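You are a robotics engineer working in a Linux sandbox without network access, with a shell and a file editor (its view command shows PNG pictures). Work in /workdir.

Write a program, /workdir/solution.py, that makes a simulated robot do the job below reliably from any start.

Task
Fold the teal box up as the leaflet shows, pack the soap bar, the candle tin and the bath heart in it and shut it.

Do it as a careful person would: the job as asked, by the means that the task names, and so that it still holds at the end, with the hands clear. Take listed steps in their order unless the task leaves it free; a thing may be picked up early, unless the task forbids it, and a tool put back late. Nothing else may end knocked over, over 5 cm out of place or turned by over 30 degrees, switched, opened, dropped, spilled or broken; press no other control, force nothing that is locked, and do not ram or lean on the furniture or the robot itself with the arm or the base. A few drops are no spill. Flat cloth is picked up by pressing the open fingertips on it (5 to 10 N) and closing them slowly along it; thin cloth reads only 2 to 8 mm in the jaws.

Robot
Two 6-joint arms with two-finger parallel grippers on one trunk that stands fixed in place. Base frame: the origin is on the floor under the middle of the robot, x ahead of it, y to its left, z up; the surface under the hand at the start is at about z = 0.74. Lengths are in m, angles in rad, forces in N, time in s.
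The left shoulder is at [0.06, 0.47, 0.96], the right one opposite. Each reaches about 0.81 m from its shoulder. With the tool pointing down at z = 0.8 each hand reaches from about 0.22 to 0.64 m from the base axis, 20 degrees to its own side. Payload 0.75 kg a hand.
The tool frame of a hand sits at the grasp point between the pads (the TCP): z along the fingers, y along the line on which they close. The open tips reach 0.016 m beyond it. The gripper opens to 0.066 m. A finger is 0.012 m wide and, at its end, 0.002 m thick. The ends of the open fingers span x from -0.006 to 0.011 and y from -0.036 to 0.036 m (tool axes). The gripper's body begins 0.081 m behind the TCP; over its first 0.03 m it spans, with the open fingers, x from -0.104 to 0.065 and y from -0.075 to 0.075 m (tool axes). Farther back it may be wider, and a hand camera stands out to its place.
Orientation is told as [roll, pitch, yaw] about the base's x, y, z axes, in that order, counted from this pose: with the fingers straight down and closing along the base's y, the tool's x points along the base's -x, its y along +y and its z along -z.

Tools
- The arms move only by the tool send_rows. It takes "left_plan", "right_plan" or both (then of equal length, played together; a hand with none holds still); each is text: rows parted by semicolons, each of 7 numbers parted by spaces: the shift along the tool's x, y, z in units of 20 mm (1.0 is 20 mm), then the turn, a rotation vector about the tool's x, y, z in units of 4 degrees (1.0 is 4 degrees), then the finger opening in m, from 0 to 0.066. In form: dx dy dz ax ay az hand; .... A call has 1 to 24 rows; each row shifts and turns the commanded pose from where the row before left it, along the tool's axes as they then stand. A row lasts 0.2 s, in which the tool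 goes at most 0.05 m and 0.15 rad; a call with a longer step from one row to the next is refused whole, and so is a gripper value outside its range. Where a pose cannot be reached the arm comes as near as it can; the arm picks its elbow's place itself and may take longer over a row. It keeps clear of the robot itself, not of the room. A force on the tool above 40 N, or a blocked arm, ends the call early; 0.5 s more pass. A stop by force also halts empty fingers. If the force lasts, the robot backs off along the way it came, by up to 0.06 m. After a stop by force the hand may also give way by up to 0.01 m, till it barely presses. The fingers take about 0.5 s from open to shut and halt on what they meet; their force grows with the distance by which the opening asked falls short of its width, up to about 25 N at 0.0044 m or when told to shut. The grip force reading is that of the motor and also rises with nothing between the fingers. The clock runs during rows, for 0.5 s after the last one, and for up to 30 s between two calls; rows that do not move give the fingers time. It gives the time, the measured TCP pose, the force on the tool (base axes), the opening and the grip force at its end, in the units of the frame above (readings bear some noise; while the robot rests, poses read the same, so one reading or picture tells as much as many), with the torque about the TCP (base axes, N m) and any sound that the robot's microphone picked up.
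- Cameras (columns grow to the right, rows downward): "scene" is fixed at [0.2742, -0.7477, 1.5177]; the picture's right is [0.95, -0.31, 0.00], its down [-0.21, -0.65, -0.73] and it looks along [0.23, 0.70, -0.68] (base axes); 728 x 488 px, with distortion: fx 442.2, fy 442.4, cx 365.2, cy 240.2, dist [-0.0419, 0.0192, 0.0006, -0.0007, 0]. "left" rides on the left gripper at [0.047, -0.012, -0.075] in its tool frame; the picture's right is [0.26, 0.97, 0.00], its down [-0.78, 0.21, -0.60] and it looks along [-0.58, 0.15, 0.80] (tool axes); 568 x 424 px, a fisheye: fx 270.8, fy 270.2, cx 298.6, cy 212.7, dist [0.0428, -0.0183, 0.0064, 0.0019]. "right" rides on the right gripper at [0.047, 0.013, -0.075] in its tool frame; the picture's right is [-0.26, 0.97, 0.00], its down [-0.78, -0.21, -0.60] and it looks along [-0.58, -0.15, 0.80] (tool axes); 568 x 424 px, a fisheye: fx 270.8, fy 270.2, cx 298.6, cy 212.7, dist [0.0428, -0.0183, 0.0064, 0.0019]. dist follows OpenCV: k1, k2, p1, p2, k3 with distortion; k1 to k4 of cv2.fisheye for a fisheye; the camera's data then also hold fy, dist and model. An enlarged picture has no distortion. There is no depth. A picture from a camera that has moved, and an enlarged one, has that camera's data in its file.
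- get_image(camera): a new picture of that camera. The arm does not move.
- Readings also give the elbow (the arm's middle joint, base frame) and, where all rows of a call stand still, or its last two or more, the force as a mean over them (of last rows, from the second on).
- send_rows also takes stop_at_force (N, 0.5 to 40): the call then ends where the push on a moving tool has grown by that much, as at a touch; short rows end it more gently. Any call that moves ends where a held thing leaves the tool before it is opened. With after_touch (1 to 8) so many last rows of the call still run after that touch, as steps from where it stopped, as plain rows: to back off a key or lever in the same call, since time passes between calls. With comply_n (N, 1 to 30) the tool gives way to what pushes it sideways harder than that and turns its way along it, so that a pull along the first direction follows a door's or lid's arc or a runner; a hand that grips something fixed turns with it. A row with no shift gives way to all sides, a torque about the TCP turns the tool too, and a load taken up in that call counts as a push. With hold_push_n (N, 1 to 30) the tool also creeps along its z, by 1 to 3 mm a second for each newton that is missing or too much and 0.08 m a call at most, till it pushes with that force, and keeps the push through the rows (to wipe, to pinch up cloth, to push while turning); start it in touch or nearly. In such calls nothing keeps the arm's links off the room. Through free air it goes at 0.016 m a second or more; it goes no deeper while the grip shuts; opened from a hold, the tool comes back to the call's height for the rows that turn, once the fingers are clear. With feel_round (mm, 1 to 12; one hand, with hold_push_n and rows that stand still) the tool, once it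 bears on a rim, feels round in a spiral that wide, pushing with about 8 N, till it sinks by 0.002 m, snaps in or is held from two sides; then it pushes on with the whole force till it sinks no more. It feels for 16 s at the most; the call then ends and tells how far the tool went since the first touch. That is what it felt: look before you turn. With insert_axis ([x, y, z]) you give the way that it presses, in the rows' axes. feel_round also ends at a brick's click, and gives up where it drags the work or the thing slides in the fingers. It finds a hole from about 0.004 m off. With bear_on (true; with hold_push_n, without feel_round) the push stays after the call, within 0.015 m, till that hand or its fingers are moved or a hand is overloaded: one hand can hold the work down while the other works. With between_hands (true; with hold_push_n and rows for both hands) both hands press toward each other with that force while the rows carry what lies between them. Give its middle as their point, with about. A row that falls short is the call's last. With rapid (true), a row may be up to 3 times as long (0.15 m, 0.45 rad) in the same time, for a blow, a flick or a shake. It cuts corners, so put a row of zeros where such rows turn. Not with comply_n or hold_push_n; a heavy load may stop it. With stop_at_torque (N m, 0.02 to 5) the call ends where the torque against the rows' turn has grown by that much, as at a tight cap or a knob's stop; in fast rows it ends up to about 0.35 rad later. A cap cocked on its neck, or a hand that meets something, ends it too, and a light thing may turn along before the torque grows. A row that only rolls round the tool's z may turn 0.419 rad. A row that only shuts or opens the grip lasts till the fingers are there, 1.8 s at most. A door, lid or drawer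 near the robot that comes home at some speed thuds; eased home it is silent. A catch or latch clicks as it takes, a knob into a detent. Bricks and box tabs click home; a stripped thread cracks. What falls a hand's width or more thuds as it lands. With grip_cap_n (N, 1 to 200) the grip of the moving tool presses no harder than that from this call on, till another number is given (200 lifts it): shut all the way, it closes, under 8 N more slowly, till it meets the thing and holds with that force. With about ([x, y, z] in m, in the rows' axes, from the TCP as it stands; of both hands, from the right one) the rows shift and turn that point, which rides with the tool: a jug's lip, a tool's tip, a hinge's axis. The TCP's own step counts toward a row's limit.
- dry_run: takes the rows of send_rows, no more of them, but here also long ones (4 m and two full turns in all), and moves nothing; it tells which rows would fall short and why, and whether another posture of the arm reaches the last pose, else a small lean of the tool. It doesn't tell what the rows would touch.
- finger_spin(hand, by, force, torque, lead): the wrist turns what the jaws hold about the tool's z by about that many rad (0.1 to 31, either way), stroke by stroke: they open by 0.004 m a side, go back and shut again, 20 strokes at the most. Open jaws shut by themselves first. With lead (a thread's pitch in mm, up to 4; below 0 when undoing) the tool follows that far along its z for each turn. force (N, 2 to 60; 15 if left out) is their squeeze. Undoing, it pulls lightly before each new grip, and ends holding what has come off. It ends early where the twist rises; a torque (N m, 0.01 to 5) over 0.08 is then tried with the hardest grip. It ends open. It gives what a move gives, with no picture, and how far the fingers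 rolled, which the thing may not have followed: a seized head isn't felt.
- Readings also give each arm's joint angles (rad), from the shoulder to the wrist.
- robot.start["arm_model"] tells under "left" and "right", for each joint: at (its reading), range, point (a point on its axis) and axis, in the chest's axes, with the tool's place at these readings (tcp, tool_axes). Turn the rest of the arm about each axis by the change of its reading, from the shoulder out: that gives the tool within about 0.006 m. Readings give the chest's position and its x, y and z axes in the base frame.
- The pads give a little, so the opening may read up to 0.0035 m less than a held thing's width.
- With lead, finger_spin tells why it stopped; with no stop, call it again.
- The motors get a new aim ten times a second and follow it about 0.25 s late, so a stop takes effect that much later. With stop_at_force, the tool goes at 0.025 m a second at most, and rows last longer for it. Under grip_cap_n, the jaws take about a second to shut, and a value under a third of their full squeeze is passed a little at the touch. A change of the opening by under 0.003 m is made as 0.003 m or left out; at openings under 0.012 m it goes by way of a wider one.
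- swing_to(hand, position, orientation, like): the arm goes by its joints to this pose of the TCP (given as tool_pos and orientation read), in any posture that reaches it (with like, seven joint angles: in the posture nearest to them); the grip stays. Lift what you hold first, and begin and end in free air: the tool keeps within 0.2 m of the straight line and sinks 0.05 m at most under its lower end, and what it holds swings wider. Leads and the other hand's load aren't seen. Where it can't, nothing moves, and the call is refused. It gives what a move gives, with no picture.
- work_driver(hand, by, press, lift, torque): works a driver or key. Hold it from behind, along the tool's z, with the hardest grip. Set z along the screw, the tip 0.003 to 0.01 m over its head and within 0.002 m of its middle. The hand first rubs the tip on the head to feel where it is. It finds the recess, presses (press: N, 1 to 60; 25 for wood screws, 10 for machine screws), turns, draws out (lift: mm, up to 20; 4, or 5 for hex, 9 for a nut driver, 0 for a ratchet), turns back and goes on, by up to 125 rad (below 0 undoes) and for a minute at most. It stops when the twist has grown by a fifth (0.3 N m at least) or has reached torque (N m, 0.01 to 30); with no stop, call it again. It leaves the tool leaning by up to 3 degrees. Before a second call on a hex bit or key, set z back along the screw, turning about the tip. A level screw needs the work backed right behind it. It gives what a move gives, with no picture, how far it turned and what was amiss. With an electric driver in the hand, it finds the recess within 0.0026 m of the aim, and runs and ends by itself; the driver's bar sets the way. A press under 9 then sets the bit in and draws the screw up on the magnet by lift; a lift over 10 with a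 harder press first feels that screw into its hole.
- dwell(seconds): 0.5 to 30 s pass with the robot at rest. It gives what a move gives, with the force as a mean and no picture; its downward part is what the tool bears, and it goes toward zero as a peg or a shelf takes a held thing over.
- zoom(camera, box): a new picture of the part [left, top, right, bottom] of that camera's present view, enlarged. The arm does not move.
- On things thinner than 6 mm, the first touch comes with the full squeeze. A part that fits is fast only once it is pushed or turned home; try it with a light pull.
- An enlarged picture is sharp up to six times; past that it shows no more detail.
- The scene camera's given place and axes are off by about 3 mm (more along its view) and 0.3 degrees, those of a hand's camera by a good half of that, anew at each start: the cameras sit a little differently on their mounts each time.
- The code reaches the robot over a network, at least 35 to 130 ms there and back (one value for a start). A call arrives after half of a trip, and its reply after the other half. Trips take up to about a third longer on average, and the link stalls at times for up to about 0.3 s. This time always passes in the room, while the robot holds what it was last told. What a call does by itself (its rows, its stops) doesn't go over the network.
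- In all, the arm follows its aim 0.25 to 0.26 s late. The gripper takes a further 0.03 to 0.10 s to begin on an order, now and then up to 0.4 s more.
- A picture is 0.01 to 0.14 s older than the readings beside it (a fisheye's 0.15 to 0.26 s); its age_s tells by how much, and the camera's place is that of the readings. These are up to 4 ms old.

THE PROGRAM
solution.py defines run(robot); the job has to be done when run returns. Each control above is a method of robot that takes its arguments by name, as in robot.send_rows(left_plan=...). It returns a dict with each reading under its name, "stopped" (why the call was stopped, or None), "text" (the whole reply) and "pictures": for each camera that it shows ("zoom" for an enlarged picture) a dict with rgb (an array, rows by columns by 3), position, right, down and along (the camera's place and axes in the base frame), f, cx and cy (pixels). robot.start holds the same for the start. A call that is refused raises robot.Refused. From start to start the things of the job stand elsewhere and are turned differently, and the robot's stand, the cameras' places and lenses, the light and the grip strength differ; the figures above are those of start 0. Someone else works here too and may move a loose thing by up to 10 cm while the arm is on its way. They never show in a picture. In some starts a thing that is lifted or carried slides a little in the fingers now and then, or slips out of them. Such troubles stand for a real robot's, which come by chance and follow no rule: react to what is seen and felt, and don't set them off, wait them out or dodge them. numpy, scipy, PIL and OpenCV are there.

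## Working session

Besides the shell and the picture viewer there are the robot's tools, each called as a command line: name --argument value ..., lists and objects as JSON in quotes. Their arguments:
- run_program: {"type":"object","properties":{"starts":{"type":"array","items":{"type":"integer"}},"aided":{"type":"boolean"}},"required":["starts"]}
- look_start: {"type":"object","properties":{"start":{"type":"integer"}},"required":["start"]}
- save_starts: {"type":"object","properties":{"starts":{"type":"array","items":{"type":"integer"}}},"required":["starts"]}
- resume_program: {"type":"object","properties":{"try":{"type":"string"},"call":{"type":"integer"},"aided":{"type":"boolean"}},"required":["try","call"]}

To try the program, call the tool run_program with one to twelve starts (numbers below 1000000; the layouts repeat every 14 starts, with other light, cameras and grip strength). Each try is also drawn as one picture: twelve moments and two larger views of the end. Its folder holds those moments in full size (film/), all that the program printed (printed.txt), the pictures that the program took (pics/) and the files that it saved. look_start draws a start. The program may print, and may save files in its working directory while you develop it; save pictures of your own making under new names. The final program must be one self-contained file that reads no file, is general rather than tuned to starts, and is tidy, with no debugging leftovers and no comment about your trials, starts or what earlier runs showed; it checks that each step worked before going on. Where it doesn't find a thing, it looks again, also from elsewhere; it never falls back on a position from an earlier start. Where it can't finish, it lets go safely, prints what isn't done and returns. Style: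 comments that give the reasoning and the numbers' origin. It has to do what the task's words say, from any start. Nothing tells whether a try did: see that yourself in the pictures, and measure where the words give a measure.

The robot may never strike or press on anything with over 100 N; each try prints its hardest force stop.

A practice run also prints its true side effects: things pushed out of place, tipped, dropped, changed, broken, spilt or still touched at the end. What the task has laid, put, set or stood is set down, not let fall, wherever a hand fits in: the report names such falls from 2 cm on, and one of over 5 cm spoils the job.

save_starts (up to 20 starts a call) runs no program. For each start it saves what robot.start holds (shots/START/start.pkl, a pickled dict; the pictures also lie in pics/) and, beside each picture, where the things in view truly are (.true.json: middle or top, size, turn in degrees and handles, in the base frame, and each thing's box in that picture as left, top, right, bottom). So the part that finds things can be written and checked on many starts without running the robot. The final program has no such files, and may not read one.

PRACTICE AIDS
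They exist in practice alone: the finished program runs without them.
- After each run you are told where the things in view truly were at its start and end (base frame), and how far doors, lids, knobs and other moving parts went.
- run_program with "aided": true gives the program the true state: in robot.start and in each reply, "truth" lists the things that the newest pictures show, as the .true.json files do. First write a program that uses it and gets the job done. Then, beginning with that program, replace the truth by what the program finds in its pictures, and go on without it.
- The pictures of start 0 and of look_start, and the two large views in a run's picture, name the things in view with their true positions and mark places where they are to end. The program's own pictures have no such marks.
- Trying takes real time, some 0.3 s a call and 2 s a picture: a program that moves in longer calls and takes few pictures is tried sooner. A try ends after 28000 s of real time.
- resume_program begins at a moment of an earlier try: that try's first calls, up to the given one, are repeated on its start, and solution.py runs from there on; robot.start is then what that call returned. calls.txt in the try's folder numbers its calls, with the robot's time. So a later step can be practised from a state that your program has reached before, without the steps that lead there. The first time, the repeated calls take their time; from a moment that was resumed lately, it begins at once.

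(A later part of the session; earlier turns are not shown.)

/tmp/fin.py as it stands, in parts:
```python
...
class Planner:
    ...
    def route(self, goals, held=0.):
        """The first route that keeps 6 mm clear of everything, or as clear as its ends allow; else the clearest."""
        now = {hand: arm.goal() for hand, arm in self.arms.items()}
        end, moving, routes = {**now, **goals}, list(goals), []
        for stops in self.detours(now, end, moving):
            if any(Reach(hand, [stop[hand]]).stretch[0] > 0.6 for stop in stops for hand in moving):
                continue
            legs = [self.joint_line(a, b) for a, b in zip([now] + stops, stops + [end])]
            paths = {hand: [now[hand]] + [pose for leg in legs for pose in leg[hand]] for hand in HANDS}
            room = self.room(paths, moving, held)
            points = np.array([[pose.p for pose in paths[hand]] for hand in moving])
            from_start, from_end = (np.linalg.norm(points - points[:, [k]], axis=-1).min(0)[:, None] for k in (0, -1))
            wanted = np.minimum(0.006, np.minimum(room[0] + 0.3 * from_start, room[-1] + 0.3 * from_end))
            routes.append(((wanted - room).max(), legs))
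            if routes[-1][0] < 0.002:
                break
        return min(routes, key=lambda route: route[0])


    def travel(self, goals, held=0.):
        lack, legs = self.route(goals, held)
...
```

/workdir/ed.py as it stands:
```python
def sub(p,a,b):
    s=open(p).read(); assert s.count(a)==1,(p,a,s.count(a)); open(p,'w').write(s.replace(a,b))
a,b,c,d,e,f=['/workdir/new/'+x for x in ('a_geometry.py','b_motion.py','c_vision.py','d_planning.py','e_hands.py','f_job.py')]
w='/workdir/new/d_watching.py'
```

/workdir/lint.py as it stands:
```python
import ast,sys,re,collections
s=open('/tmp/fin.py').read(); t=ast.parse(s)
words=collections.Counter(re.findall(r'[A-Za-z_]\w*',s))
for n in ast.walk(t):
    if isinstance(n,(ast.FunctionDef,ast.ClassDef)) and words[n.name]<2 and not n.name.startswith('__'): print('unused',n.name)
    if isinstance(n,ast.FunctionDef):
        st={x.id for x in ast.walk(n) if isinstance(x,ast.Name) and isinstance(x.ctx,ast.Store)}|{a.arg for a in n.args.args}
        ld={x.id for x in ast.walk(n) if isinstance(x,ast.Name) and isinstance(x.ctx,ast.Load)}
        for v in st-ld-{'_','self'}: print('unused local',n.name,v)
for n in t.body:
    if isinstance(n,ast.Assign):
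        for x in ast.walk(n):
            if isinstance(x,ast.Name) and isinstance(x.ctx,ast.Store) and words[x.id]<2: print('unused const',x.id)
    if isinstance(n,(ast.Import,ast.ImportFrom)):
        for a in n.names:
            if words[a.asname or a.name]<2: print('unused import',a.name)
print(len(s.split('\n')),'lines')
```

```bash
cd /workdir && tail -n +371 new/e_hands.py
```

```text
        steps = self.rising(max(0, self.box.lid_angle - 8), 112)
        options = [Option(abs(lean) / 30, self.under_flap((lean, flip), steps), (lean, flip))
                   for lean in LEANS for flip in (1, -1)]
        choice = self.best(hand, options, Box(self.box.pose))
        path, clamp = self.under_flap(choice, steps), self.clamping(18, self.box.folded(back=90, lid=30))
        first = path[0].moved(self.box.axes('floor')[:, 1] * 0.03)
        self.approach({hand: first.moved(-first.R[:, 2] * 0.04 + UP * 0.03), helper: clamp.above(0.06)})
        self.expected, self.lifted['flap'] = {'back': 36, 'lid': 7, 'flap': self.box['flap']}, 0
        self.rig.move({hand: first.above(0.003), helper: clamp.above(0.006)})
        self.rig.move({hand: first, helper: clamp}, rest=1)
        self.rig.move({hand: path[:2]}, speed=0.04, learn=False)
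        self.rig.move({hand: path[2:]}, learn=False)
        self.rig.wait(4)
        back = self.under_flap(choice, self.rising(105, 35))
        self.rig.move({hand: back + [back[-1].moved(-first.R[:, 2] * 0.06)]}, learn=False)
        self.let_up(helper)

    def pinching(self, name, spot, choice, angles):
        """The open jaws round a spot of a wing or the flap at each of these angles, coming in from the lid's end."""
        boxes = [self.box.folded({name: angle}) for angle in angles]
        return [tip_at(box.at(name, *spot), closing(box.axes(name)[:, 2], *choice, -box.axes(name)[:, 1]), 0.044)
                for box in boxes]

    def reach_in(self, name, paths, expected):
        """Hold the tray, and slide the open jaws over the lid's end to the start of the best of some paths."""
        hand, helper = self.lid_hand, self.front_hand
        options = [Option(0.025 * k, path, path) for k, path in enumerate(paths)]
        holds = self.holds(helper, [('floor', 0, v) for v in (0, -30, 30)])
        path, held = self.best_pair(hand, options, holds, None, (name, 'lid', 'flap'))
        hold = self.holding(*held)
        self.approach({hand: path[0].moved(-path[0].R[:, 2] * PAST_FLAP), helper: hold.above(0.08)})
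        self.expected = expected
        self.rig.move({hand: path[0], helper: hold.above(0.003)})
        self.rig.move({hand: path[0], helper: hold})
        return path

    def draw_out(self, pose):
        self.rig.move({self.lid_hand: pose}, rest=3, learn=False)
        self.rig.move({self.lid_hand: pose.moved(-pose.R[:, 2] * PAST_FLAP)}, learn=False)
        self.let_up(self.front_hand)

    def bend(self, name, spot, leans, peak, rest, seconds):
        """Pinch a wing or the flap and turn it, since a push would only swing the raised lid."""
        hand, angles = self.lid_hand, np.linspace(self.box[name], peak, 12)
        paths = [self.pinching(name, spot, way, angles) for way in itertools.product(leans, (1, -1))]
        # In turning a wing, the inner finger presses the pried flap straight again.
        path = self.reach_in(name, paths, {'flap': 0, name: rest})
        self.rig.move({hand: path[0].opened(0)}, rest=5, cap=FULL, learn=False)
        self.rig.move({hand: [pose.opened(0) for pose in path]}, learn=False)
        self.rig.wait(seconds)
        back = [pose.opened(0) for pose, angle in zip(path, angles) if angle > rest - 6][::-1]
        self.rig.move({hand: back}, learn=False)
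        self.draw_out(back[-1].opened(0.03))

    def squeezing(self, name, choice, angle):
        """One pad behind the lid and one behind a wing at this angle, each with its edge 28 mm from the crease."""
        (crease, out, up), (c, s) = self.box.crease(name, 46), cos_sin(angle / 2)
        R = closing(out * c + up * s, *choice, -self.box.axes('lid')[:, 1])
        return tip_at(crease + (0.028 * s - 0.006) * (up * c - out * s), R, 2 * (0.028 * c + HALF * s))

    def squeeze(self, name, leans, peak):
        """Fold a standing wing on between the jaws, further than it can go with a finger inside it."""
        paths = [[self.squeezing(name, way, angle) for angle in np.linspace(min(self.box[name] - 25, 55), peak, 10)]
                 for way in itertools.product(leans, (1, -1))]
        # The jaws come in a little low, as the lid's height is known only to some mm.
        low = -self.box.axes('lid')[:, 2] * 0.008
        path = self.reach_in(name, [[path[0].moved(low)] + path for path in paths], {name: 95})
        self.rig.move({self.lid_hand: path}, speed=0.03, spin=0.3, cap=FULL, learn=False)
        self.rig.wait(1)
        self.rig.move({self.lid_hand: path[::-1]}, speed=0.06, learn=False)
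        self.draw_out(path[0])

    def behind_lid(self, choice, steps, force=2):
        """A fingertip on the outside of the back wall or the lid, at each (back wall's angle, lid's angle, v)."""
        path = []
        for back, lid, v in steps:
            box, name = self.box.folded(back=back, lid=lid), 'lid' if v > 142.6 else 'back'
            normal, lean = box.axes(name)[:, 2], np.interp(back + lid, [110, 180], [58, 40])
            R = pointing(choice[0], lean, choice[1])
            point = box.at(name, 0, v, -1.5) - normal * 0.0052 * abs(normal @ R[:, 0])
            path.append(tip_at(point, R).pushing(point, normal * force))
        return path

    def push_lid(self, steps, rolls):
        """Push back wall and lid through these steps, with the other hand clamping the front wall."""
        hand, helper = self.lid_hand, self.front_hand
        ahead = self.box.crease('front')[1]
        ways = [(aside, (compass(ahead) + aside, roll)) for aside in range(-30, 31, 15) for roll in rolls]
        choice = self.best(hand, [Option(abs(aside) / 100, self.behind_lid(way, steps), way) for aside, way in ways],
                           Box(self.box.pose))
        path, clamp = self.behind_lid(choice, steps), self.clamping(18, self.box.folded(back=90, lid=62))
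        away = path[0].moved(-ahead * 0.06)
        self.approach({hand: away.above(0.06 if away.p[2] < TABLE + 0.1 else 0), helper: clamp.above(0.06)})
        self.expected = {'back': 36, 'lid': 7}
        self.rig.move({hand: away, helper: clamp.above(0.006)})
        self.rig.move({helper: clamp}, rest=1)
        for first in range(0, len(path), 3):
            self.rig.move({hand: path[first:first + 3]})
            if self.arms[hand].lag() > 0.018:
                raise Trouble('something is in the way of the lid')
        return choice, clamp

    def astride(self, flip, lid, flap, depth, gap=0.052):
        """One fingertip on the lid, the other on the flap, `depth` mm from its crease."""
        box = self.box.folded(back=90, lid=lid, flap=flap)
        on_flap, along_lid = box.at('flap', 0, 315.6 + depth, -1.5), -box.axes('lid')[:, 1]
        to_lid = box.at('lid', 0, 315.6, -1.5) - on_flap
        to_lid -= along_lid * (to_lid @ along_lid)
        line = unit(to_lid + along_lid * np.sqrt(gap ** 2 - to_lid @ to_lid))
        push = box.axes('flap')[:, 2] * 3 * (flap > 80)
        return tip_at(on_flap, closing(line, 0, flip), gap, line).pushing(on_flap, push)

    def shut(self):
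        """Bring the lid down and tuck the flap in, which then holds it by springing against the front wall.

        The flap clears that wall only when bent past 100 degrees. Pushing it so would open the back wall, so the lid
        hand backs that while the other takes the lid's front corner between its jaws.
        """
        hand, helper = self.lid_hand, self.front_hand
        ahead, flap = self.box.crease('front')[1], self.box['flap']
        steps = [(62, flap - 25, 33, 0.062), (68, flap - 10, 33, 0.056), (70, flap, 33), (70, max(85, flap), 33),
                 (71, 106, 32), (75, 106, 28), (80, 104, 22)]
        # Under a low lid the hand fits only at its end; later the finger slides in, to make room for the other.
        pushes = [(*x, np.interp(sum(x), [112, 145], [298, 215])) for x in self.rising(self.box.lid_angle - 5, 150)]
        lid = self.box['lid']
        if lid > 28:
            # A lid that has been down before would put its wings on the ears, unless the back wall is pushed up first.
            pushes = [(back, lid, 135) for back in np.linspace(self.box['back'] - 12, 90, 6)]
            pushes += np.linspace((90, lid, 148), (90, 60, 215), 6).tolist()
        choice, clamp = self.push_lid(pushes, (90, -90))
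        self.box = self.box.folded(back=90, lid=58)
        self.expected = {'back': 88, 'lid': 92, 'flap': 88}
        self.rig.move({helper: [clamp.above(0.012), clamp.moved(UP * 0.04 + ahead * 0.07)]}, learn=False)
        flip = self.best(helper, [Option(0, [self.astride(flip, *step) for step in steps], flip) for flip in (1, -1)],
                         touch=PANELS)
        path = [self.astride(flip, *step) for step in steps]
        self.travel({helper: path[0].above(0.035)})
        self.rig.move({helper: path[0]}, speed=0.05)
        backstop = self.behind_lid(choice, [(90, 52, 130)])[0]
        self.rig.move({hand: [self.arms[hand].goal().moved(UP * 0.015 - ahead * 0.02),
                              backstop.moved(UP * 0.045 - ahead * 0.03), backstop.moved(-ahead * 0.015)]}, learn=False)
        self.rig.move({hand: backstop}, speed=0.04, rest=1)
        for part in (path[1:3], path[3:5], path[5:6], path[6:]):
            self.rig.move({helper: part}, speed=0.04, rest=3)
        self.press_home(np.sign(path[0].R[:, 1] @ -ahead))
        self.rig.move({hand: backstop.moved(-ahead * 0.03)}, learn=False)

    def level(self, flip, height=0., force=0):
        """With one fingertip on the front wall's top, the other cannot press the lid in deeper than level."""
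        ahead, wall = self.box.crease('front')[1], self.box.at('floor', 0, -87, 53)
        pose = tip_at(wall + UP * height, closing(-ahead, 0, flip), 0.052, -ahead)
        return pose.pushing(wall - ahead * 0.052, -UP * force)

    def press_home(self, flip=None):
        """Press the lid level, and hold it there while its creases settle."""
        hand = self.front_hand
        if flip is None:
            flip = self.best(hand, [Option(0, [self.level(flip)], flip) for flip in (1, -1)], touch=PANELS)
            self.approach({hand: self.level(flip, 0.07)})
            self.rig.move({hand: self.level(flip, 0.035)})
        self.expected = {'back': 88, 'lid': 92, 'flap': 88}
        self.rig.move({hand: self.level(flip, 0.005, 4)}, speed=0.04, rest=3)
        if self.arms[hand].lag() < 0.015:     # or else something is in the way, which more force would only crush
            self.rig.move({hand: self.level(flip, 0, 15)}, speed=0.04, rest=3)
            self.rig.wait(12)
        self.box = self.box.folded(self.expected)
        # A lid that does not hold springs up, so the hand leaves it away from the hinge.
        tool, ahead = self.arms[hand].tool(), self.box.crease('front')[1]
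        self.rig.move({hand: [tool.above(0.025), tool.moved((UP + ahead) * 0.07)]}, speed=0.15, learn=False)

    # ------------------------------------------------------------ the gifts

    def plan_carry(self, name, found, place, line, hands=HANDS):
        """Cost, hand and poses to take a gift and to put it at a place, there closing along `line` if one is given."""
        gift, plans = GIFTS[name], []

        def grip(point, along, lean, flip, gap):
            R = closing(along, lean, flip)
            return tip_at(point + UP * (GRIP_HEIGHT + corner_drop(R)), R, gap)

        hands = [hand for hand in hands if found.point[1] * SIGN[hand] > -0.1] or hands
        for hand, taken, lean, flip in itertools.product(hands, found.lines, range(-24, 25, 8), (1, -1)):
            for laid in [taken] if line is None else [line, -line]:
                take = grip(found.point, taken, lean, flip, OPEN)
                put = grip(place, laid, lean, flip, gift.width + 0.008)
                # Once over the gift, the hand had better not turn round.
                dislike = abs(lean) / 60 + 0.3 * take.apart(self.arms[hand].goal())[1] * self.hovers(hand, found.point)
                plans.append((self.cost(hand, Option(dislike, [take, put], None), touch=(name,),
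                                        avoid=[self.arms[other(hand)].goal()]), hand, take, put))
        return min(plans, key=lambda plan: plan[0])

    def hovers(self, hand, point):
        return np.linalg.norm(self.arms[hand].goal().p - point) < 0.17

    def sight(self, hand, name, pose):
        """Look at a gift from over a pose. Gives the view, and whether the gift lay where it was believed to."""
        self.travel({hand: pose.opened(OPEN).above(TABLE + 0.11 - pose.p[2])})
        view, believed = self.picture(hand), self.gifts.pop(name).point
        seen = find_gift(view, name, believed)
        if seen is None:
            raise Trouble(f'the {name} is not where it was')
        self.gifts[name] = seen
        return view, np.linalg.norm(seen.point - believed) < 0.015

    def better_spot(self, name, place, line, cost):
        """A spot close by to which a gift can be slid, and from which it is much easier to carry; or None."""
        found, half = self.gifts[name], GIFTS[name].width / 2
        for far in (0.04, 0.07, 0.1):
            ways = [found.point + far * np.r_[cos_sin(angle), 0] for angle in range(0, 360, 30)]
            plans = [(self.plan_carry(name, found._replace(point=spot), place, line)[0], spot) for spot in ways
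                     if self.is_free(name, spot, half - GIFTS[name].radius)
                     and self.from_gifts((spot + found.point) / 2, (name,)) > half]
            lowest, spot = min(plans, key=lambda plan: plan[0], default=(cost, None))
            if lowest < min(cost - 1, 1 + 20 * far):
                return spot
        return None

    def in_tray(self, name):
        return np.abs(self.box.local(self.gifts[name].point)).max() < 85

    def drag(self, name, spot):
        """Slide a gift with a fingertip on its top, which reaches further than jaws that have to be square to it."""
        start = np.r_[self.gifts[name].point[:2], spot[2]]
        hand = hand_for(start)

        def path(R):
            tops = np.linspace(start, spot, 4) + UP * (GIFTS[name].height + corner_drop(R))
            return [tip_at(top, R).pushing(top, -UP * 5) for top in tops]

        # Close by the base plate the fingers have to lean back towards the robot.
        ways = finger_ways(hand, spot, range(-30, 51, 10))
        if self.in_tray(name):     # the camera, on the tool's x, sees a gift by a wall only from the inside
            ways = [(dislike + 0.8 * (1 - R[:, 0] @ unit(spot - start)), R) for dislike, R in ways]
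        R = self.best(hand, [Option(dislike, path(R)[::3], R) for dislike, R in ways], touch=(name,))
        if self.sight(hand, name, path(R)[0])[1]:
            start[:2] = self.gifts[name].point[:2]
            self.rig.move({hand: path(R)[0].above(0.03)}, rest=2)
            self.rig.move({hand: path(R)[0].above(0.003)})
            self.rig.move({hand: path(R)[:1] + path(R)}, speed=0.04, rest=1)
            self.let_up(hand)
            self.gifts[name] = find_gift(self.picture(hand), name, spot) or self.gifts[name]._replace(point=spot)

    def grips(self, hand, name):
        return self.arms[hand].width > 0.7 * GIFTS[name].width and self.arms[hand].squeeze > 3

    def carry(self, name, place, line=None):
        cost, hand, take, put = self.plan_carry(name, self.gifts[name], place, line)
        spot = self.better_spot(name, place, line, cost) if cost > 1.8 else None
        if spot is not None:
            return self.drag(name, spot)
        arm = self.arms[hand]
        for _ in range(4):
            view, still = self.sight(hand, name, take)
            if line is not None:
                self.check_box(view, 0.014)
            cost, _, take, put = self.plan_carry(name, self.gifts[name], place, line, [hand])
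            if still:
                break
        self.travel({hand: take.above(0.07)})
        self.rig.move({hand: take.above(0.033)})
        # Only a little way at first, so that a finger that lands on the gift does not press hard.
        for height, allowed in ((GIFTS[name].height - 0.013, 0.005), (0, 0.008)):
            self.rig.move({hand: take.above(height)}, speed=0.06, learn=False)
            if arm.tool().p[2] > take.p[2] + height + allowed:
                raise Trouble(f'a finger came down on the {name}')
        self.rig.move({hand: take.opened(0)}, rest=8, cap=GENTLE, learn=False)
        if not self.grips(hand, name):
            raise Trouble(f'the jaws missed the {name}')
        del self.gifts[name]
        if name == self.fallen:
            self.fallen = None
        try:
            self.set_down(hand, name, put, line is not None)
        except Trouble:
            if self.grips(hand, name):
                self.set_down(hand, name, take, False)
            else:
                self.fallen, self.troubles = name, 0
            raise
        # The picture has the last word, as a gift may have slid in the fingers.
        self.gifts[name] = find_gift(self.picture(hand), name, place) or Find(place, [put.R[:, 1]], 1.)

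    def set_down(self, hand, name, put, check_box):
        """Bring the held gift to a pose, just over the height of the walls, lower it until it stands and let go."""
        def check():
            if not self.grips(hand, name):
                raise Trouble(f'the {name} slipped out of the fingers')

        arm, put = self.arms[hand], put.opened(0)
        self.rig.move({hand: arm.goal().above(max(0, put.p[2] + 0.075 - arm.goal().p[2]))}, learn=False, carrying=True)
        check()
        self.travel({hand: put.above(0.075)}, GIFTS[name].radius)
        check()
        if check_box:
            view = self.picture(hand)
            view.hide(arm.tip(), GIFTS[name])
            self.check_box(view, 0.014)
            # The gift may have slid in the fingers, so look for it as if it stood on the table.
            foot = np.r_[arm.tip()[:2], TABLE]
            view.camera = view.camera.above(TABLE + GRIP_HEIGHT + corner_drop(put.R) - arm.tip()[2])
            seen = find_gift(view, name, foot)
            if seen and np.linalg.norm(seen.point - foot) < 0.025:
                put = put.moved((foot - seen.point) / 2)     # half, since a gift that has only tipped looks shifted too
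                self.rig.move({hand: put.above(0.07)}, carrying=True)
        self.rig.move({hand: put.above(0.01)}, carrying=True)
        self.rig.move({hand: put.above(0.001)}, speed=0.03, rest=1, learn=False, carrying=True)
        check()
        self.rig.move({hand: put.opened(arm.width + 0.008)}, rest=2, cap=FULL, learn=False)
        self.let_up(hand)

    def lay_flat(self, name):
        """A fallen gift that cannot be found or taken may stand on its edge: take it by its faces and lean it over."""
        gift, views = GIFTS[name], [view for place in SURVEY for view in self.survey(place)]
        found = find_on_edge(views, gift, self.box, self.is_free(name, GRID, 0.02 - gift.radius))
        self.troubles = 1
        if found is None:
            return

        def held(foot, top, tilt, way):
            c, s = cos_sin(tilt)
            face, up = top * c + UP * s, UP * c - top * s
            return tip_at(foot + (face - top) * gift.height / 2 + up * gift.width / 2, closing(face, *way))

        self.gifts[name] = found
        hand, spot = hand_for(found.point), self.free_spot(name, [self.box])
        # It is first turned to where the hand can lean; from about 27 degrees on it tips over by itself.
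        paths = [[held(found.point, *found.lines, 0, way), *(held(spot + top * 0.03, top, x, way) for x in (0, 22, 44))]
                 for top in (np.r_[cos_sin(angle), 0] for angle in range(0, 360, 30))
                 for way in itertools.product((0, 20, -20), (1, -1))]
        take, *tilts = self.best(hand, [Option(x[0].apart(x[1])[1] / 10, x, x) for x in paths], touch=(name,))
        self.travel({hand: take.opened(OPEN).above(0.07)})
        self.rig.move({hand: take.opened(OPEN)}, speed=0.05)
        self.rig.move({hand: take}, rest=10, cap=GENTLE, learn=False)
        release = [take.opened(OPEN)]
        if abs(self.arms[hand].width - gift.height) < 0.008:
            del self.gifts[name]
            self.rig.move({hand: take.above(0.04)}, learn=False, carrying=True)
            self.travel({hand: tilts[0].above(0.03)}, gift.radius)
            self.rig.move({hand: tilts}, speed=0.04, learn=False, carrying=True)
            # Drawn away level, the lower finger lets it down gently.
            release = [tilts[-1].opened(OPEN).moved(UP * 0.005 - tilts[-1].R[:, 2] * [x, x, 0]) for x in (0, 0.07)]
        self.rig.move({hand: release}, speed=0.04, rest=2, cap=FULL, learn=False)
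        self.let_up(hand)
```

```bash
cd /workdir && cat new/f_job.py; cat build2.py
```

```text
# ---------------------------------------------------------------- the job

INWARD = {'R': -1, 'L': 1}     # along u, from each side of the box


class Place(NamedTuple):
    """Where the box has to lie for a step."""
    station: float = PUSHED_OUT
    v: float = 0               # the part of it that counts
    inward: float = 0.03       # how much nearer to the robot that may be than at the station
    slack: float = 0.03        # and how far off otherwise


class Step(NamedTuple):
    name: str
    place: Place
    done: object
    action: object
    will_do: object = None     # a lesser result that is accepted when trying again does not help


class Job(Hands):
    def __init__(self, rig):
        super().__init__(rig)
        self.finished = []
        self.count = Counter()

    # ------------------------------------------------------------ making room

    def preparation(self, step):
        """What has to be done before a step can be, if anything."""
        if self.fallen and self.troubles > 1:
            return self.lay_flat, self.fallen
        if len(self.gifts) < len(GIFTS):
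            return self.find_gifts,
        station, v, inward, slack = step.place
        goal = self.stations[station]
        goal[2] = self.box.pose[2] + wrap(goal[2] - self.box.pose[2])
        outward = np.clip(self.from_leaflet(self.box.placed(goal).corners()).min() - 0.01, 0.01, slack)
        x, y, _ = self.box.at('floor', 0, v) - self.box.placed(goal).at('floor', 0, v)
        shift = not (-inward < x < outward and abs(y) < 1.5 * slack and abs(goal[2] - self.box.pose[2]) < 6 * slack)
        if not step.name.startswith('pack'):
            boxes = [self.box.placed(pose) for pose in np.linspace(self.box.pose, goal, 4 if shift else 1)]
            boxes.append(self.box.placed(goal))
            for name in GIFTS:
                if name not in self.packed and self.in_the_way(name, self.gifts[name].point, boxes):
                    return self.carry, name, self.free_spot(name, boxes)
        if shift:
            return (self.shift_tray if self.locked else self.slide), goal
        return None

    # ------------------------------------------------------------ the steps

    def lies_flat(self, name):
        # From above, a few degrees are hard to tell from fifteen, so there the jaws' feeling counts too.
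        return self.lifted[name] < 3 and self.box[name] < (12 if self.lifted[name] else 40)

    def fold_side(self, side, pry_at):
        name, rest = 'side' + side, 93
        if self.lies_flat(name):
            self.pry(self.lid_hand, name, pry_at)
        else:
            # A crease keeps about 0.6 of its fold, so one that has come out short is taken that much further.
            more = (rest - self.box[name]) / 0.6 if self.box[name] > rest - 30 else 0
            spots = [('floor', 45 * INWARD[side], v) for v in (-20, -50)]
            self.sweep(name, [20, 40], spots, min(142 + more, 150), rest)

    def fold_front(self):
        if sum(self.box[name] for name in FRONT) < (7 if self.lifted['top'] else 40):
            self.pry(self.front_hand, 'top', [0], roll=44)
        elif self.front_stands() and self.pressed < self.rolled:
            self.press_wall()
        else:
            self.roll_front()

    def front_stands(self):
        """Loose, the creases spring back by far more than these bounds; but friction may hold them for a while."""
        return self.box['front'] > 80 and self.box['top'] + self.box['inner'] > 125

    def front_locked(self, clicked):
        if clicked and self.front_stands():
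            self.locked, self.box = True, self.box.folded(LOCKED)
        return self.locked

    def fold_back(self):
        if self.box.lid_angle < 8 and self.lies_flat('flap'):
            self.pry(self.lid_hand, 'flap', [0, 30, -30])
        else:
            self.raise_back()

    def fold_wing(self, side):
        # Coming in a little from the side, the fingers keep off the flap.
        name, leans = 'wing' + side, INWARD[side] * np.array([20, 25, 15, 10])
        if self.box[name] < 50:
            self.bend(name, (-110 * INWARD[side], 279), leans, 135, 72, 2)
        else:
            self.squeeze(name, leans, 170 if self.count['fold the ' + name] < 3 else 176)

    def is_square(self, name, least):
        """Short of square, a wing lands on the side wall; and as it cannot keep over 100 degrees, more is misread."""
        return least <= self.box[name] < 108

    def fold_flap(self):
        # It is bent no more than it must be, as only its spring against the front wall holds the lid.
        more = min(15, (64 - self.box['flap']) / 0.6) if self.box['flap'] > 34 else 0
        self.bend('flap', (0, 335), sorted(LEANS, key=abs), 123 + more, 64, 0.5)

    def spot(self, name):
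        u, v = GIFTS[name].spot
        return self.box.at('floor', u * self.near, v, 1.5)

    def pack(self, name):
        if self.in_tray(name):     # but not in its place; there may be no room for the jaws round it
            self.drag(name, self.spot(name))
        else:
            self.carry(name, self.spot(name), self.box.axes('floor')[:, 0 if GIFTS[name].across else 1])

    def is_packed(self, name, spare=0):
        if name in self.gifts:
            spot, (low, high) = self.box.local(self.gifts[name].point), np.reshape(GIFTS[name].bounds, (2, 2)).T
            if (np.abs(spot * [self.near, 1] - (low + high) / 2) < (high - low) / 2 + spare).all():
                self.packed[name] = spot
        return name in self.packed

    def wing_is_out(self):
        return min(self.box['wingL'], self.box['wingR']) < 45

    def is_shut(self, within):
        return self.box.lid_angle > 180 - within and not self.wing_is_out()

    def shut_lid(self):
        if self.wing_is_out():
            raise Stuck('a wing has been bent outward')
        if self.box.lid_angle > 168:     # down to this angle the flap stays in the box
            self.press_home()
        else:
            self.shut()

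    def steps(self):
        """The leaflet's steps in its order: side walls, ears, front wall, back wall, wings and flap, lid."""
        def crease(name, place, least, *action):
            return Step('fold the ' + name, place, lambda: self.box[name] >= least, partial(*action),
                        lambda: self.box[name] >= least - 12)

        near, far = ('R', 'L')[::self.near]
        roomy, by_lid = Place(inward=0.045, slack=0.045), Place(v=240, inward=0.04, slack=0.045)
        # Prying a panel on the robot's side takes the gripper's body to within 2 cm of the base plate.
        steps = [crease('side' + far, Place(DRAWN_IN, 60, slack=0.014), 85, self.fold_side, far, [60, 40, 75]),
                 crease('side' + near, Place(v=60, inward=0.006), 85, self.fold_side, near, [20, 50, 75])]
        for name in (end + side for end in ('back ear', 'front ear') for side in (far, near)):
            steps.append(crease(name, Place(), 78, self.fold_ear, name))
        steps.append(Step('roll the front wall', Place(), lambda: self.front_locked(self.rig.clicks), self.fold_front,
                          lambda: self.front_locked(self.pressed >= 3)))
        steps.append(Step('raise the back wall', Place(v=240, slack=0.035), lambda: self.box.lid_angle > 32,
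                          self.fold_back, lambda: self.box.lid_angle > 22))
        # The wings come before the flap, which would stand in the fingers' way.
        for name in ('wing' + far, 'wing' + near):
            steps.append(Step('fold the ' + name, by_lid, partial(self.is_square, name, 86),
                              partial(self.fold_wing, name[-1]), partial(self.is_square, name, 82)))
        steps.append(crease('flap', by_lid, 48, self.fold_flap))
        steps += [Step('pack the ' + name, roomy, partial(self.is_packed, name), partial(self.pack, name),
                       partial(self.is_packed, name, 6)) for name in GIFTS]
        steps.append(Step('shut the lid', roomy, partial(self.is_shut, 3.5), self.shut_lid, partial(self.is_shut, 7)))
        return steps

    def back_off(self, ahead=0.):
        """Drop every push, let go of the card and draw the hands back along their fingers."""
        loose = {hand: arm.tool().opened(min(OPEN, arm.width + 0.01) if arm.width > 0.001 else 0)
                 for hand, arm in self.arms.items()}
        self.rig.move(loose, rest=2, learn=False, cap=FULL)
        low = {hand: self.arms[hand].nearest_to(pose.moved(-pose.R[:, 2] * 0.06 + [ahead, 0, 0.02]))
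               for hand, pose in loose.items() if pose.p[2] < 0.98}
        if low:
            self.rig.move(low, learn=False)

    def attempt(self, action, *arguments):
        """Do one operation and look at what came of it."""
        # A hand that the robot's guard holds at the base plate gets clear only by going ahead.
        for action, arguments in [(action, arguments)] + [(self.back_off, [x]) for x in (0, 0.04, -0.03, 0.08)]:
            try:
                action(*arguments)
                self.alarms *= action == self.back_off
                return self.look()
            except Trouble as trouble:
                print(f'Backing off: {trouble}.')
                self.troubles += 1
                self.wary += 0.006 * ('out of reach' in str(trouble))
        raise Stuck('the hands cannot get clear')

    def work(self):
        start = self.rig.robot.start['pictures']
        views = [View(name, start[name], self.arms.get(name)) for name in ('scene', *HANDS)]
        for _ in range(3):
            if self.lid_hand is None:
                self.attempt(self.calibrate, views)
                views = []
        if self.lid_hand is None:
            raise Stuck('the flat blank was not found')
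        self.carry_on()

    def carry_on(self):
        steps = self.steps()
        while len(self.finished) < len(steps):
            step = steps[len(self.finished)]
            if self.locked and self.box['front'] < 70:     # taken for locked without a click, it has sprung open
                self.locked = False
                del self.finished[self.finished.index('roll the front wall'):]
            elif step.done() or self.count[step.name] >= 4 and step.will_do and step.will_do():
                self.finished.append(step.name)
                self.wary = 0.
            else:
                first = self.preparation(step)
                self.count[(step.name, 'preparing') if first else step.name] += 1
                if self.count[step.name] > 12 or self.count[step.name, 'preparing'] > 16:
                    raise Stuck(f'could not {step.name}')
                self.attempt(*(first or [step.action]))


def run(robot):
    job = Job(Rig(robot))
    try:
        job.work()
        print('The box is folded, packed and shut.')
    except Stuck as reason:
        print(f'Giving up: {reason}.')
        try:
            job.back_off()
            job.park()
        except Trouble as trouble:
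            print(f'The hands stay where they are: {trouble}.')
        print('Not done:', ', '.join(step.name for step in job.steps()[len(job.finished):]))
"""build2.py [final] [cp=FILE] [stop=STEP] [extra=FILE]"""
import sys,base64,glob
a=dict(x.split('=') if '=' in x else (x,1) for x in sys.argv[1:])
s='\n\n'.join(open(f).read().strip('\n')+'\n' for f in sorted(glob.glob('/workdir/new/[a-f]_*.py')))
if 'final' not in a:
    s+=open('/workdir/dev2.py').read()+'STATE=%r\nSTOP=%r\n'%([base64.b64encode(open(x,'rb').read()) for x in a['cp'].split(',')] if 'cp' in a else None,a.get('stop'))
    if 'extra' in a: s+=open(a['extra']).read()
compile(s,'solution.py','exec'); open(a.get('out','/workdir/solution.py'),'w').write(s)
```

```bash
cd /workdir && cat > /tmp/p.py <<'EOF'
from ed import *
sub(d, "route[0])\n\n\n    def travel", "route[0])\n\n    def travel")
sub(f, "if self.fallen and self.troubles > 1:", "if self.fallen and self.fallen not in self.packed and self.troubles > 1:")
EOF
PYTHONPATH=. python3 /tmp/p.py; python3 build2.py final out=/tmp/fin.py; python3 lint.py
for r in runs/091_*; do echo "== $r"; grep -iE "backing|giving|trouble" $r/printed.txt | cut -c1-150; done; head -c 2500 runs/091_start217/log.txt; ls runs/091_start217 | head -30
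```

```text
unused run
2439 lines
== runs/091_start211
Backing off: the jaws missed the candle tin.
== runs/091_start212
== runs/091_start214
Backing off: the jaws missed the soap bar.
== runs/091_start215
== runs/091_start216
== runs/091_start217
Backing off: stopped in row 4 (left hand): the held thing left the tool; the commanded pose is now the measured one.
== runs/091_start218
== runs/091_start219
Backing off: stopped in row 1 (right hand): the held thing left the tool; the commanded pose is now the measured one.
== runs/091_start220
== runs/091_start221
== runs/091_start222
== runs/091_start227
Backing off: stopped in row 4 (left hand): the held thing left the tool; the commanded pose is now the measured one.
#0  
   leaflet 665,-84,-1
  look #27 45s (379,33,170.9) w0.000 bath(408,343) candle(544,-274) soap(633,256)
#27 fold the sideL carry candle tin [ 580.  -344.    42.4]
  look #46 78s (379,33,170.9) w0.000 bath(408,343) soap(633,256) candle(577,-339)
#46 fold the sideL slide [350.  15. 180.]
  look #56 97s (363,20,174.8) w0.000
#56 fold the sideL slide [350.  15. 180.]
  look #66 116s (350,14,177.9) w0.000
#66 fold the sideL 
  look #78 137s (349,13,177.3) w0.000 sL 15
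#78 fold the sideL 
  look #95 177s (346,14,176.3) w0.000 sL 94 feL -40 beL -41
#95 fold the sideR slide [385.  15. 180.]
  look #105 198s (384,17,178.3) w0.000
#105 fold the sideR 
  look #117 218s (385,17,178.3) w0.000 sR 14
#117 fold the sideR 
  look #133 258s (383,21,179.1) w0.002 sR 92 feR -31 beR -31
#133 fold the back earL 
  look #148 293s (383,22,179.1) w0.001 beL 93
#148 fold the back earR 
  look #163 330s (387,20,178.2) w0.000 beR 94
#163 fold the front earL 
  look #178 367s (379,19,178.9) w0.001 feL 88
#178 fold the front earR 
  look #193 405s (379,17,178.8) w0.002 feR 94
#193 roll the front wall fold_front
  look #206 434s (383,12,180.6) w0.002 top 1 inner 10
#206 roll the front wall fold_front
   plan roll_front:1766 l other_arm=0.04
  look #232 498s (384,14,179.3) w0.000 front 91 top 84 inner 95
#232 raise the back wall fold_back
  look #245 526s (386,17,179.7) w0.000 flap 17
#245 raise the back wall fold_back
  look #263 572s (383,21,180.1) w0.001 back 37 lid 8 flap 19
#263 fold the wingL 
  look #280 616s (382,20,180.0) w0.001 flap -5 wL 75
#280 fold the wingL 
  look #295 656s (379,20,179.5) w0.000 wL 93
#295 fold the wingR 
  look #313 702s (379,21,179.5) w0.000 flap -4 wR 76
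#313 fold the wingR 
  look #328 739s (376,25,180.4) w0.000 wR 94
#328 fold the flap 
  look #346 782s (376,26,180.1) w0.000 flap 66
#346 pack the soap bar 
  look #365 812s (375,26,180.3) w0.000 bath(407,343) candle(581,-340) soap(401,-0)
#365 pack the candle tin 
  look #388 855s (375,26,179.8) w0.001 bath(407,343) soap(400,-0) candle(334,3)
#388 pack the bath heart 
PRINT #396 Backing off: stopped in row 4 (left hand): the held thing left the tool; the commanded pose is now the measured one.
  look #401 875s (375,25,179.7) w0.001 soap(400,-1) candle(334,3)
#401 pack the bath heart find_gifts
  look #408 881s (375,26,179.6) w0.000 soap(400,-0) candle(334,3) bath(396,352)
#408 pack the bath heart 
  look #426 903s (374,25,179.8) w0.000 soap(400,-1) candle(334,3) bath(354,63)
#426 shut the lid shutcalls.txt
cp0027.pkl
cp0046.pkl
cp0056.pkl
cp0066.pkl
cp0078.pkl
cp0095.pkl
cp0105.pkl
cp0117.pkl
cp0133.pkl
cp0148.pkl
cp0163.pkl
cp0178.pkl
cp0193.pkl
cp0206.pkl
cp0232.pkl
cp0245.pkl
cp0263.pkl
cp0280.pkl
cp0295.pkl
cp0313.pkl
cp0328.pkl
cp0346.pkl
cp0365.pkl
cp0388.pkl
cp0401.pkl
cp0408.pkl
cp0426.pkl
film
film.png
```

```bash
cd /workdir && awk 'length>120' new/*.py; python3 build2.py final && wc solution.py && grep -nE "open\(|pickle|import os" solution.py; cp -r new new_092; cp solution.py final_092.py
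```

```text
  2438  16381 131143 solution.py
```

run_program --starts '[223,224,225,226,228,229,230,231,232,233,234,235]'

```text
start 223: the program ran to its end; ended at 1208 s after 533 calls; force stops 0; side effects: none; picture: runs/092_start223/film.png
truly, at the start (base frame, m): teal box middle [0.351, 0.048, 0.741], turned 158.0 degrees; soap bar middle [0.324, 0.281, 0.752], turned -140.0 degrees; teal box inside top [0.35, 0.047, 0.743], turned 158.0 degrees; candle tin middle [0.55, -0.397, 0.753], turned 53.0 degrees; bath heart middle [0.379, 0.409, 0.751], turned -101.0 degrees; teal box inner wall middle [0.417, 0.21, 0.741], turned to 0.0 degrees (shut 90.0, open 0.0); teal box back wall middle [0.306, -0.061, 0.741], turned to -0.0 degrees (shut 90.0, open 0.0); teal box wall top middle [0.406, 0.183, 0.741], turned to -0.0 degrees (shut 90.0, open 0.0); teal box left back ear middle [0.41, -0.102, 0.741], turned to 0.0 degrees (shut 90.0, open 0.0); teal box front wall middle [0.395, 0.157, 0.741], turned to -0.0 degrees (shut 90.0, open 0.0); teal box lid middle [0.264, -0.164, 0.741], turned to 0.0 degrees (shut 90.0, open 0.0); teal box right front ear middle [0.291, 0.199, 0.741], turned to -0.0 degrees (shut 90.0, open 0.0); teal box left lid wing middle [0.357, -0.206, 0.741], turned to 0.0 degrees (shut 90.0, open 0.0); teal box left side middle [0.455, 0.006, 0.741], turned to 0.0 degrees (shut 90.0, open 0.0); teal box right back ear middle [0.203, -0.018, 0.741], turned to 0.0 degrees (shut 90.0, open 0.0); teal box right lid wing middle [0.168, -0.129, 0.741], turned to 0.0 degrees (shut 90.0, open 0.0)
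truly, at the end (base frame, m): teal box wall top middle [0.379, 0.115, 0.792], turned to 93.9 degrees (shut 90.0, open 0.0); teal box front wall middle [0.379, 0.118, 0.767], turned to 89.5 degrees (shut 90.0, open 0.0); teal box lid flap middle [0.379, 0.107, 0.769], turned to 86.6 degrees (shut 90.0, open 0.0); teal box inner wall middle [0.379, 0.111, 0.767], turned to 85.3 degrees (shut 90.0, open 0.0); teal box lid middle [0.375, 0.02, 0.791], turned to 93.1 degrees (shut 90.0, open 0.0); teal box right lid wing middle [0.295, 0.026, 0.771], turned to 95.8 degrees (shut 90.0, open 0.0); teal box right side middle [0.289, 0.03, 0.767], turned to 90.7 degrees (shut 90.0, open 0.0); teal box left side middle [0.462, 0.023, 0.767], turned to 90.1 degrees (shut 90.0, open 0.0); teal box back wall middle [0.372, -0.066, 0.767], turned to 87.6 degrees (shut 90.0, open 0.0); leaflet middle [0.654, 0.01, 0.873], turned -98.0 degrees
truly, parts that move: teal box inner wall turns from 90 (shut) to 0 (open) degrees: 0 at the start, 0 to 110.3 on the way, 85.3 at the end; teal box back wall turns from 90 (shut) to 0 (open) degrees: -0 at the start, -1 to 90.5 on the way, 87.6 at the end; teal box wall top turns from 90 (shut) to 0 (open) degrees: -0 at the start, -0.2 to 97.4 on the way, 93.9 at the end; teal box left back ear turns from 90 (shut) to 0 (open) degrees: 0 at the start, -68 to 172 on the way, 89.9 at the end; teal box front wall turns from 90 (shut) to 0 (open) degrees: -0 at the start, -0.1 to 90.7 on the way, 89.5 at the end; teal box lid turns from 90 (shut) to 0 (open) degrees: 0 at the start, -0.2 to 93.1 on the way, 93.1 at the end; teal box right front ear turns from 90 (shut) to 0 (open) degrees: -0 at the start, -72.4 to 172 on the way, 89.6 at the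 end; teal box left lid wing turns from 90 (shut) to 0 (open) degrees: 0 at the start, 0 to 160.7 on the way, 90.6 at the end
The box is folded, packed and shut.

start 224: the program ran to its end; ended at 1077 s after 478 calls; force stops 0; side effects: none; picture: runs/092_start224/film.png
truly, at the start (base frame, m): teal box middle [0.484, 0.045, 0.741], turned 160.0 degrees; soap bar middle [0.57, 0.464, 0.752], turned -30.0 degrees; teal box inside top [0.484, 0.044, 0.743], turned 160.0 degrees; candle tin middle [0.568, -0.456, 0.753], turned -98.0 degrees; bath heart middle [0.492, 0.314, 0.751], turned 144.0 degrees; teal box right back ear middle [0.339, -0.026, 0.741], turned to 0.0 degrees (shut 90.0, open 0.0); teal box right lid wing middle [0.309, -0.139, 0.741], turned to 0.0 degrees (shut 90.0, open 0.0); teal box right side middle [0.379, 0.084, 0.741], turned to 0.0 degrees (shut 90.0, open 0.0); teal box right front ear middle [0.419, 0.194, 0.741], turned to -0.0 degrees (shut 90.0, open 0.0); teal box back wall middle [0.444, -0.065, 0.741], turned to -0.0 degrees (shut 90.0, open 0.0); teal box lid middle [0.406, -0.17, 0.741], turned to 0.0 degrees (shut 90.0, open 0.0); teal box front wall middle [0.524, 0.156, 0.741], turned to -0.0 degrees (shut 90.0, open 0.0); teal box wall top middle [0.534, 0.183, 0.741], turned to -0.0 degrees (shut 90.0, open 0.0); teal box inner wall middle [0.544, 0.21, 0.741], turned to 0.0 degrees (shut 90.0, open 0.0); teal box lid flap middle [0.37, -0.271, 0.741], turned to 0.0 degrees (shut 90.0, open 0.0); teal box left lid wing middle [0.501, -0.208, 0.741], turned to 0.0 degrees (shut 90.0, open 0.0)
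truly, at the end (base frame, m): teal box wall top middle [0.381, 0.102, 0.792], turned to 93.9 degrees (shut 90.0, open 0.0); teal box front wall middle [0.381, 0.106, 0.767], turned to 89.5 degrees (shut 90.0, open 0.0); teal box lid flap middle [0.381, 0.094, 0.77], turned to 86.7 degrees (shut 90.0, open 0.0); teal box inner wall middle [0.381, 0.099, 0.767], turned to 85.3 degrees (shut 90.0, open 0.0); teal box lid middle [0.38, 0.007, 0.792], turned to 93.0 degrees (shut 90.0, open 0.0); teal box right lid wing middle [0.298, 0.011, 0.772], turned to 90.0 degrees (shut 90.0, open 0.0); teal box right side middle [0.294, 0.015, 0.767], turned to 90.3 degrees (shut 90.0, open 0.0); teal box left side middle [0.466, 0.013, 0.767], turned to 91.3 degrees (shut 90.0, open 0.0); teal box back wall middle [0.38, -0.079, 0.767], turned to 87.6 degrees (shut 90.0, open 0.0)
truly, parts that move: teal box right back ear turns from 90 (shut) to 0 (open) degrees: 0 at the start, -64.8 to 172 on the way, 90.3 at the end; teal box right lid wing turns from 90 (shut) to 0 (open) degrees: 0 at the start, 0 to 163.7 on the way, 90 at the end; teal box right side turns from 90 (shut) to 0 (open) degrees: 0 at the start, 0 to 156.7 on the way, 90.3 at the end; teal box right front ear turns from 90 (shut) to 0 (open) degrees: -0 at the start, -64.8 to 172 on the way, 89.6 at the end; teal box back wall turns from 90 (shut) to 0 (open) degrees: -0 at the start, -1.3 to 90.5 on the way, 87.6 at the end; teal box lid turns from 90 (shut) to 0 (open) degrees: 0 at the start, -0.1 to 93 on the way, 93 at the end; teal box front wall turns from 90 (shut) to 0 (open) degrees: -0 at the start, -0.4 to 91 on the way, 89.5 at the end; teal box wall top turns from 90 (shut) to 0 (open) degrees: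 -0 at the start, -0.1 to 98.1 on the way, 93.9 at the end
Backing off: the jaws missed the candle tin.
Backing off: the candle tin is not where it was.
The box is folded, packed and shut.

start 225: the program ran to its end; ended at 1191 s after 511 calls; force stops 0; side effects: none; picture: runs/092_start225/film.png
truly, at the start (base frame, m): teal box middle [0.387, 0.161, 0.741], turned -168.0 degrees; soap bar middle [0.552, 0.415, 0.752], turned 126.0 degrees; teal box inside top [0.387, 0.16, 0.743], turned -168.0 degrees; candle tin middle [0.442, -0.313, 0.753], turned 90.0 degrees; bath heart middle [0.461, 0.416, 0.751], turned -27.0 degrees; teal box wall top middle [0.356, 0.304, 0.741], turned to -0.0 degrees (shut 90.0, open 0.0); teal box inner wall middle [0.35, 0.332, 0.741], turned to 0.0 degrees (shut 90.0, open 0.0); teal box front wall middle [0.362, 0.276, 0.741], turned to -0.0 degrees (shut 90.0, open 0.0); teal box left front ear middle [0.471, 0.3, 0.741], turned to -0.0 degrees (shut 90.0, open 0.0); teal box right back ear middle [0.302, 0.024, 0.741], turned to 0.0 degrees (shut 90.0, open 0.0); teal box back wall middle [0.412, 0.047, 0.741], turned to -0.0 degrees (shut 90.0, open 0.0); teal box right lid wing middle [0.337, -0.088, 0.741], turned to 0.0 degrees (shut 90.0, open 0.0); teal box lid middle [0.436, -0.063, 0.741], turned to 0.0 degrees (shut 90.0, open 0.0); teal box right front ear middle [0.253, 0.252, 0.741], turned to -0.0 degrees (shut 90.0, open 0.0); teal box right side middle [0.277, 0.138, 0.741], turned to 0.0 degrees (shut 90.0, open 0.0); teal box left side middle [0.497, 0.185, 0.741], turned to 0.0 degrees (shut 90.0, open 0.0)
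truly, at the end (base frame, m): teal box middle [0.379, 0.014, 0.741], turned 180.0 degrees; teal box wall top middle [0.379, 0.102, 0.792], turned to 94.0 degrees (shut 90.0, open 0.0); teal box front wall middle [0.379, 0.106, 0.767], turned to 89.5 degrees (shut 90.0, open 0.0); teal box lid flap middle [0.379, 0.094, 0.769], turned to 86.8 degrees (shut 90.0, open 0.0); teal box inner wall middle [0.379, 0.099, 0.767], turned to 85.2 degrees (shut 90.0, open 0.0); teal box lid middle [0.379, 0.007, 0.791], turned to 93.0 degrees (shut 90.0, open 0.0); teal box right side middle [0.292, 0.014, 0.767], turned to 90.2 degrees (shut 90.0, open 0.0); teal box left side middle [0.465, 0.014, 0.767], turned to 90.9 degrees (shut 90.0, open 0.0); teal box back wall middle [0.379, -0.079, 0.767], turned to 87.7 degrees (shut 90.0, open 0.0)
truly, parts that move: teal box wall top turns from 90 (shut) to 0 (open) degrees: -0 at the start, -0.3 to 97.7 on the way, 94 at the end; teal box inner wall turns from 90 (shut) to 0 (open) degrees: 0 at the start, 0 to 110.1 on the way, 85.2 at the end; teal box front wall turns from 90 (shut) to 0 (open) degrees: -0 at the start, -0.2 to 90.7 on the way, 89.5 at the end; teal box left front ear turns from 90 (shut) to 0 (open) degrees: -0 at the start, -69 to 170.5 on the way, 89.6 at the end; teal box right back ear turns from 90 (shut) to 0 (open) degrees: 0 at the start, -69.9 to 172 on the way, 90.8 at the end; teal box back wall turns from 90 (shut) to 0 (open) degrees: -0 at the start, -0.6 to 90.5 on the way, 87.7 at the end; teal box right lid wing turns from 90 (shut) to 0 (open) degrees: 0 at the start, 0 to 163.4 on the way, 93.7 at the end; teal box lid turns from 90 (shut) to 0 (open) degrees: 0 at the start, -0.1 to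 93 on the way, 93 at the end
The box is folded, packed and shut.

start 226: the program ran to its end; ended at 1020 s after 455 calls; force stops 0; side effects: none; picture: runs/092_start226/film.png
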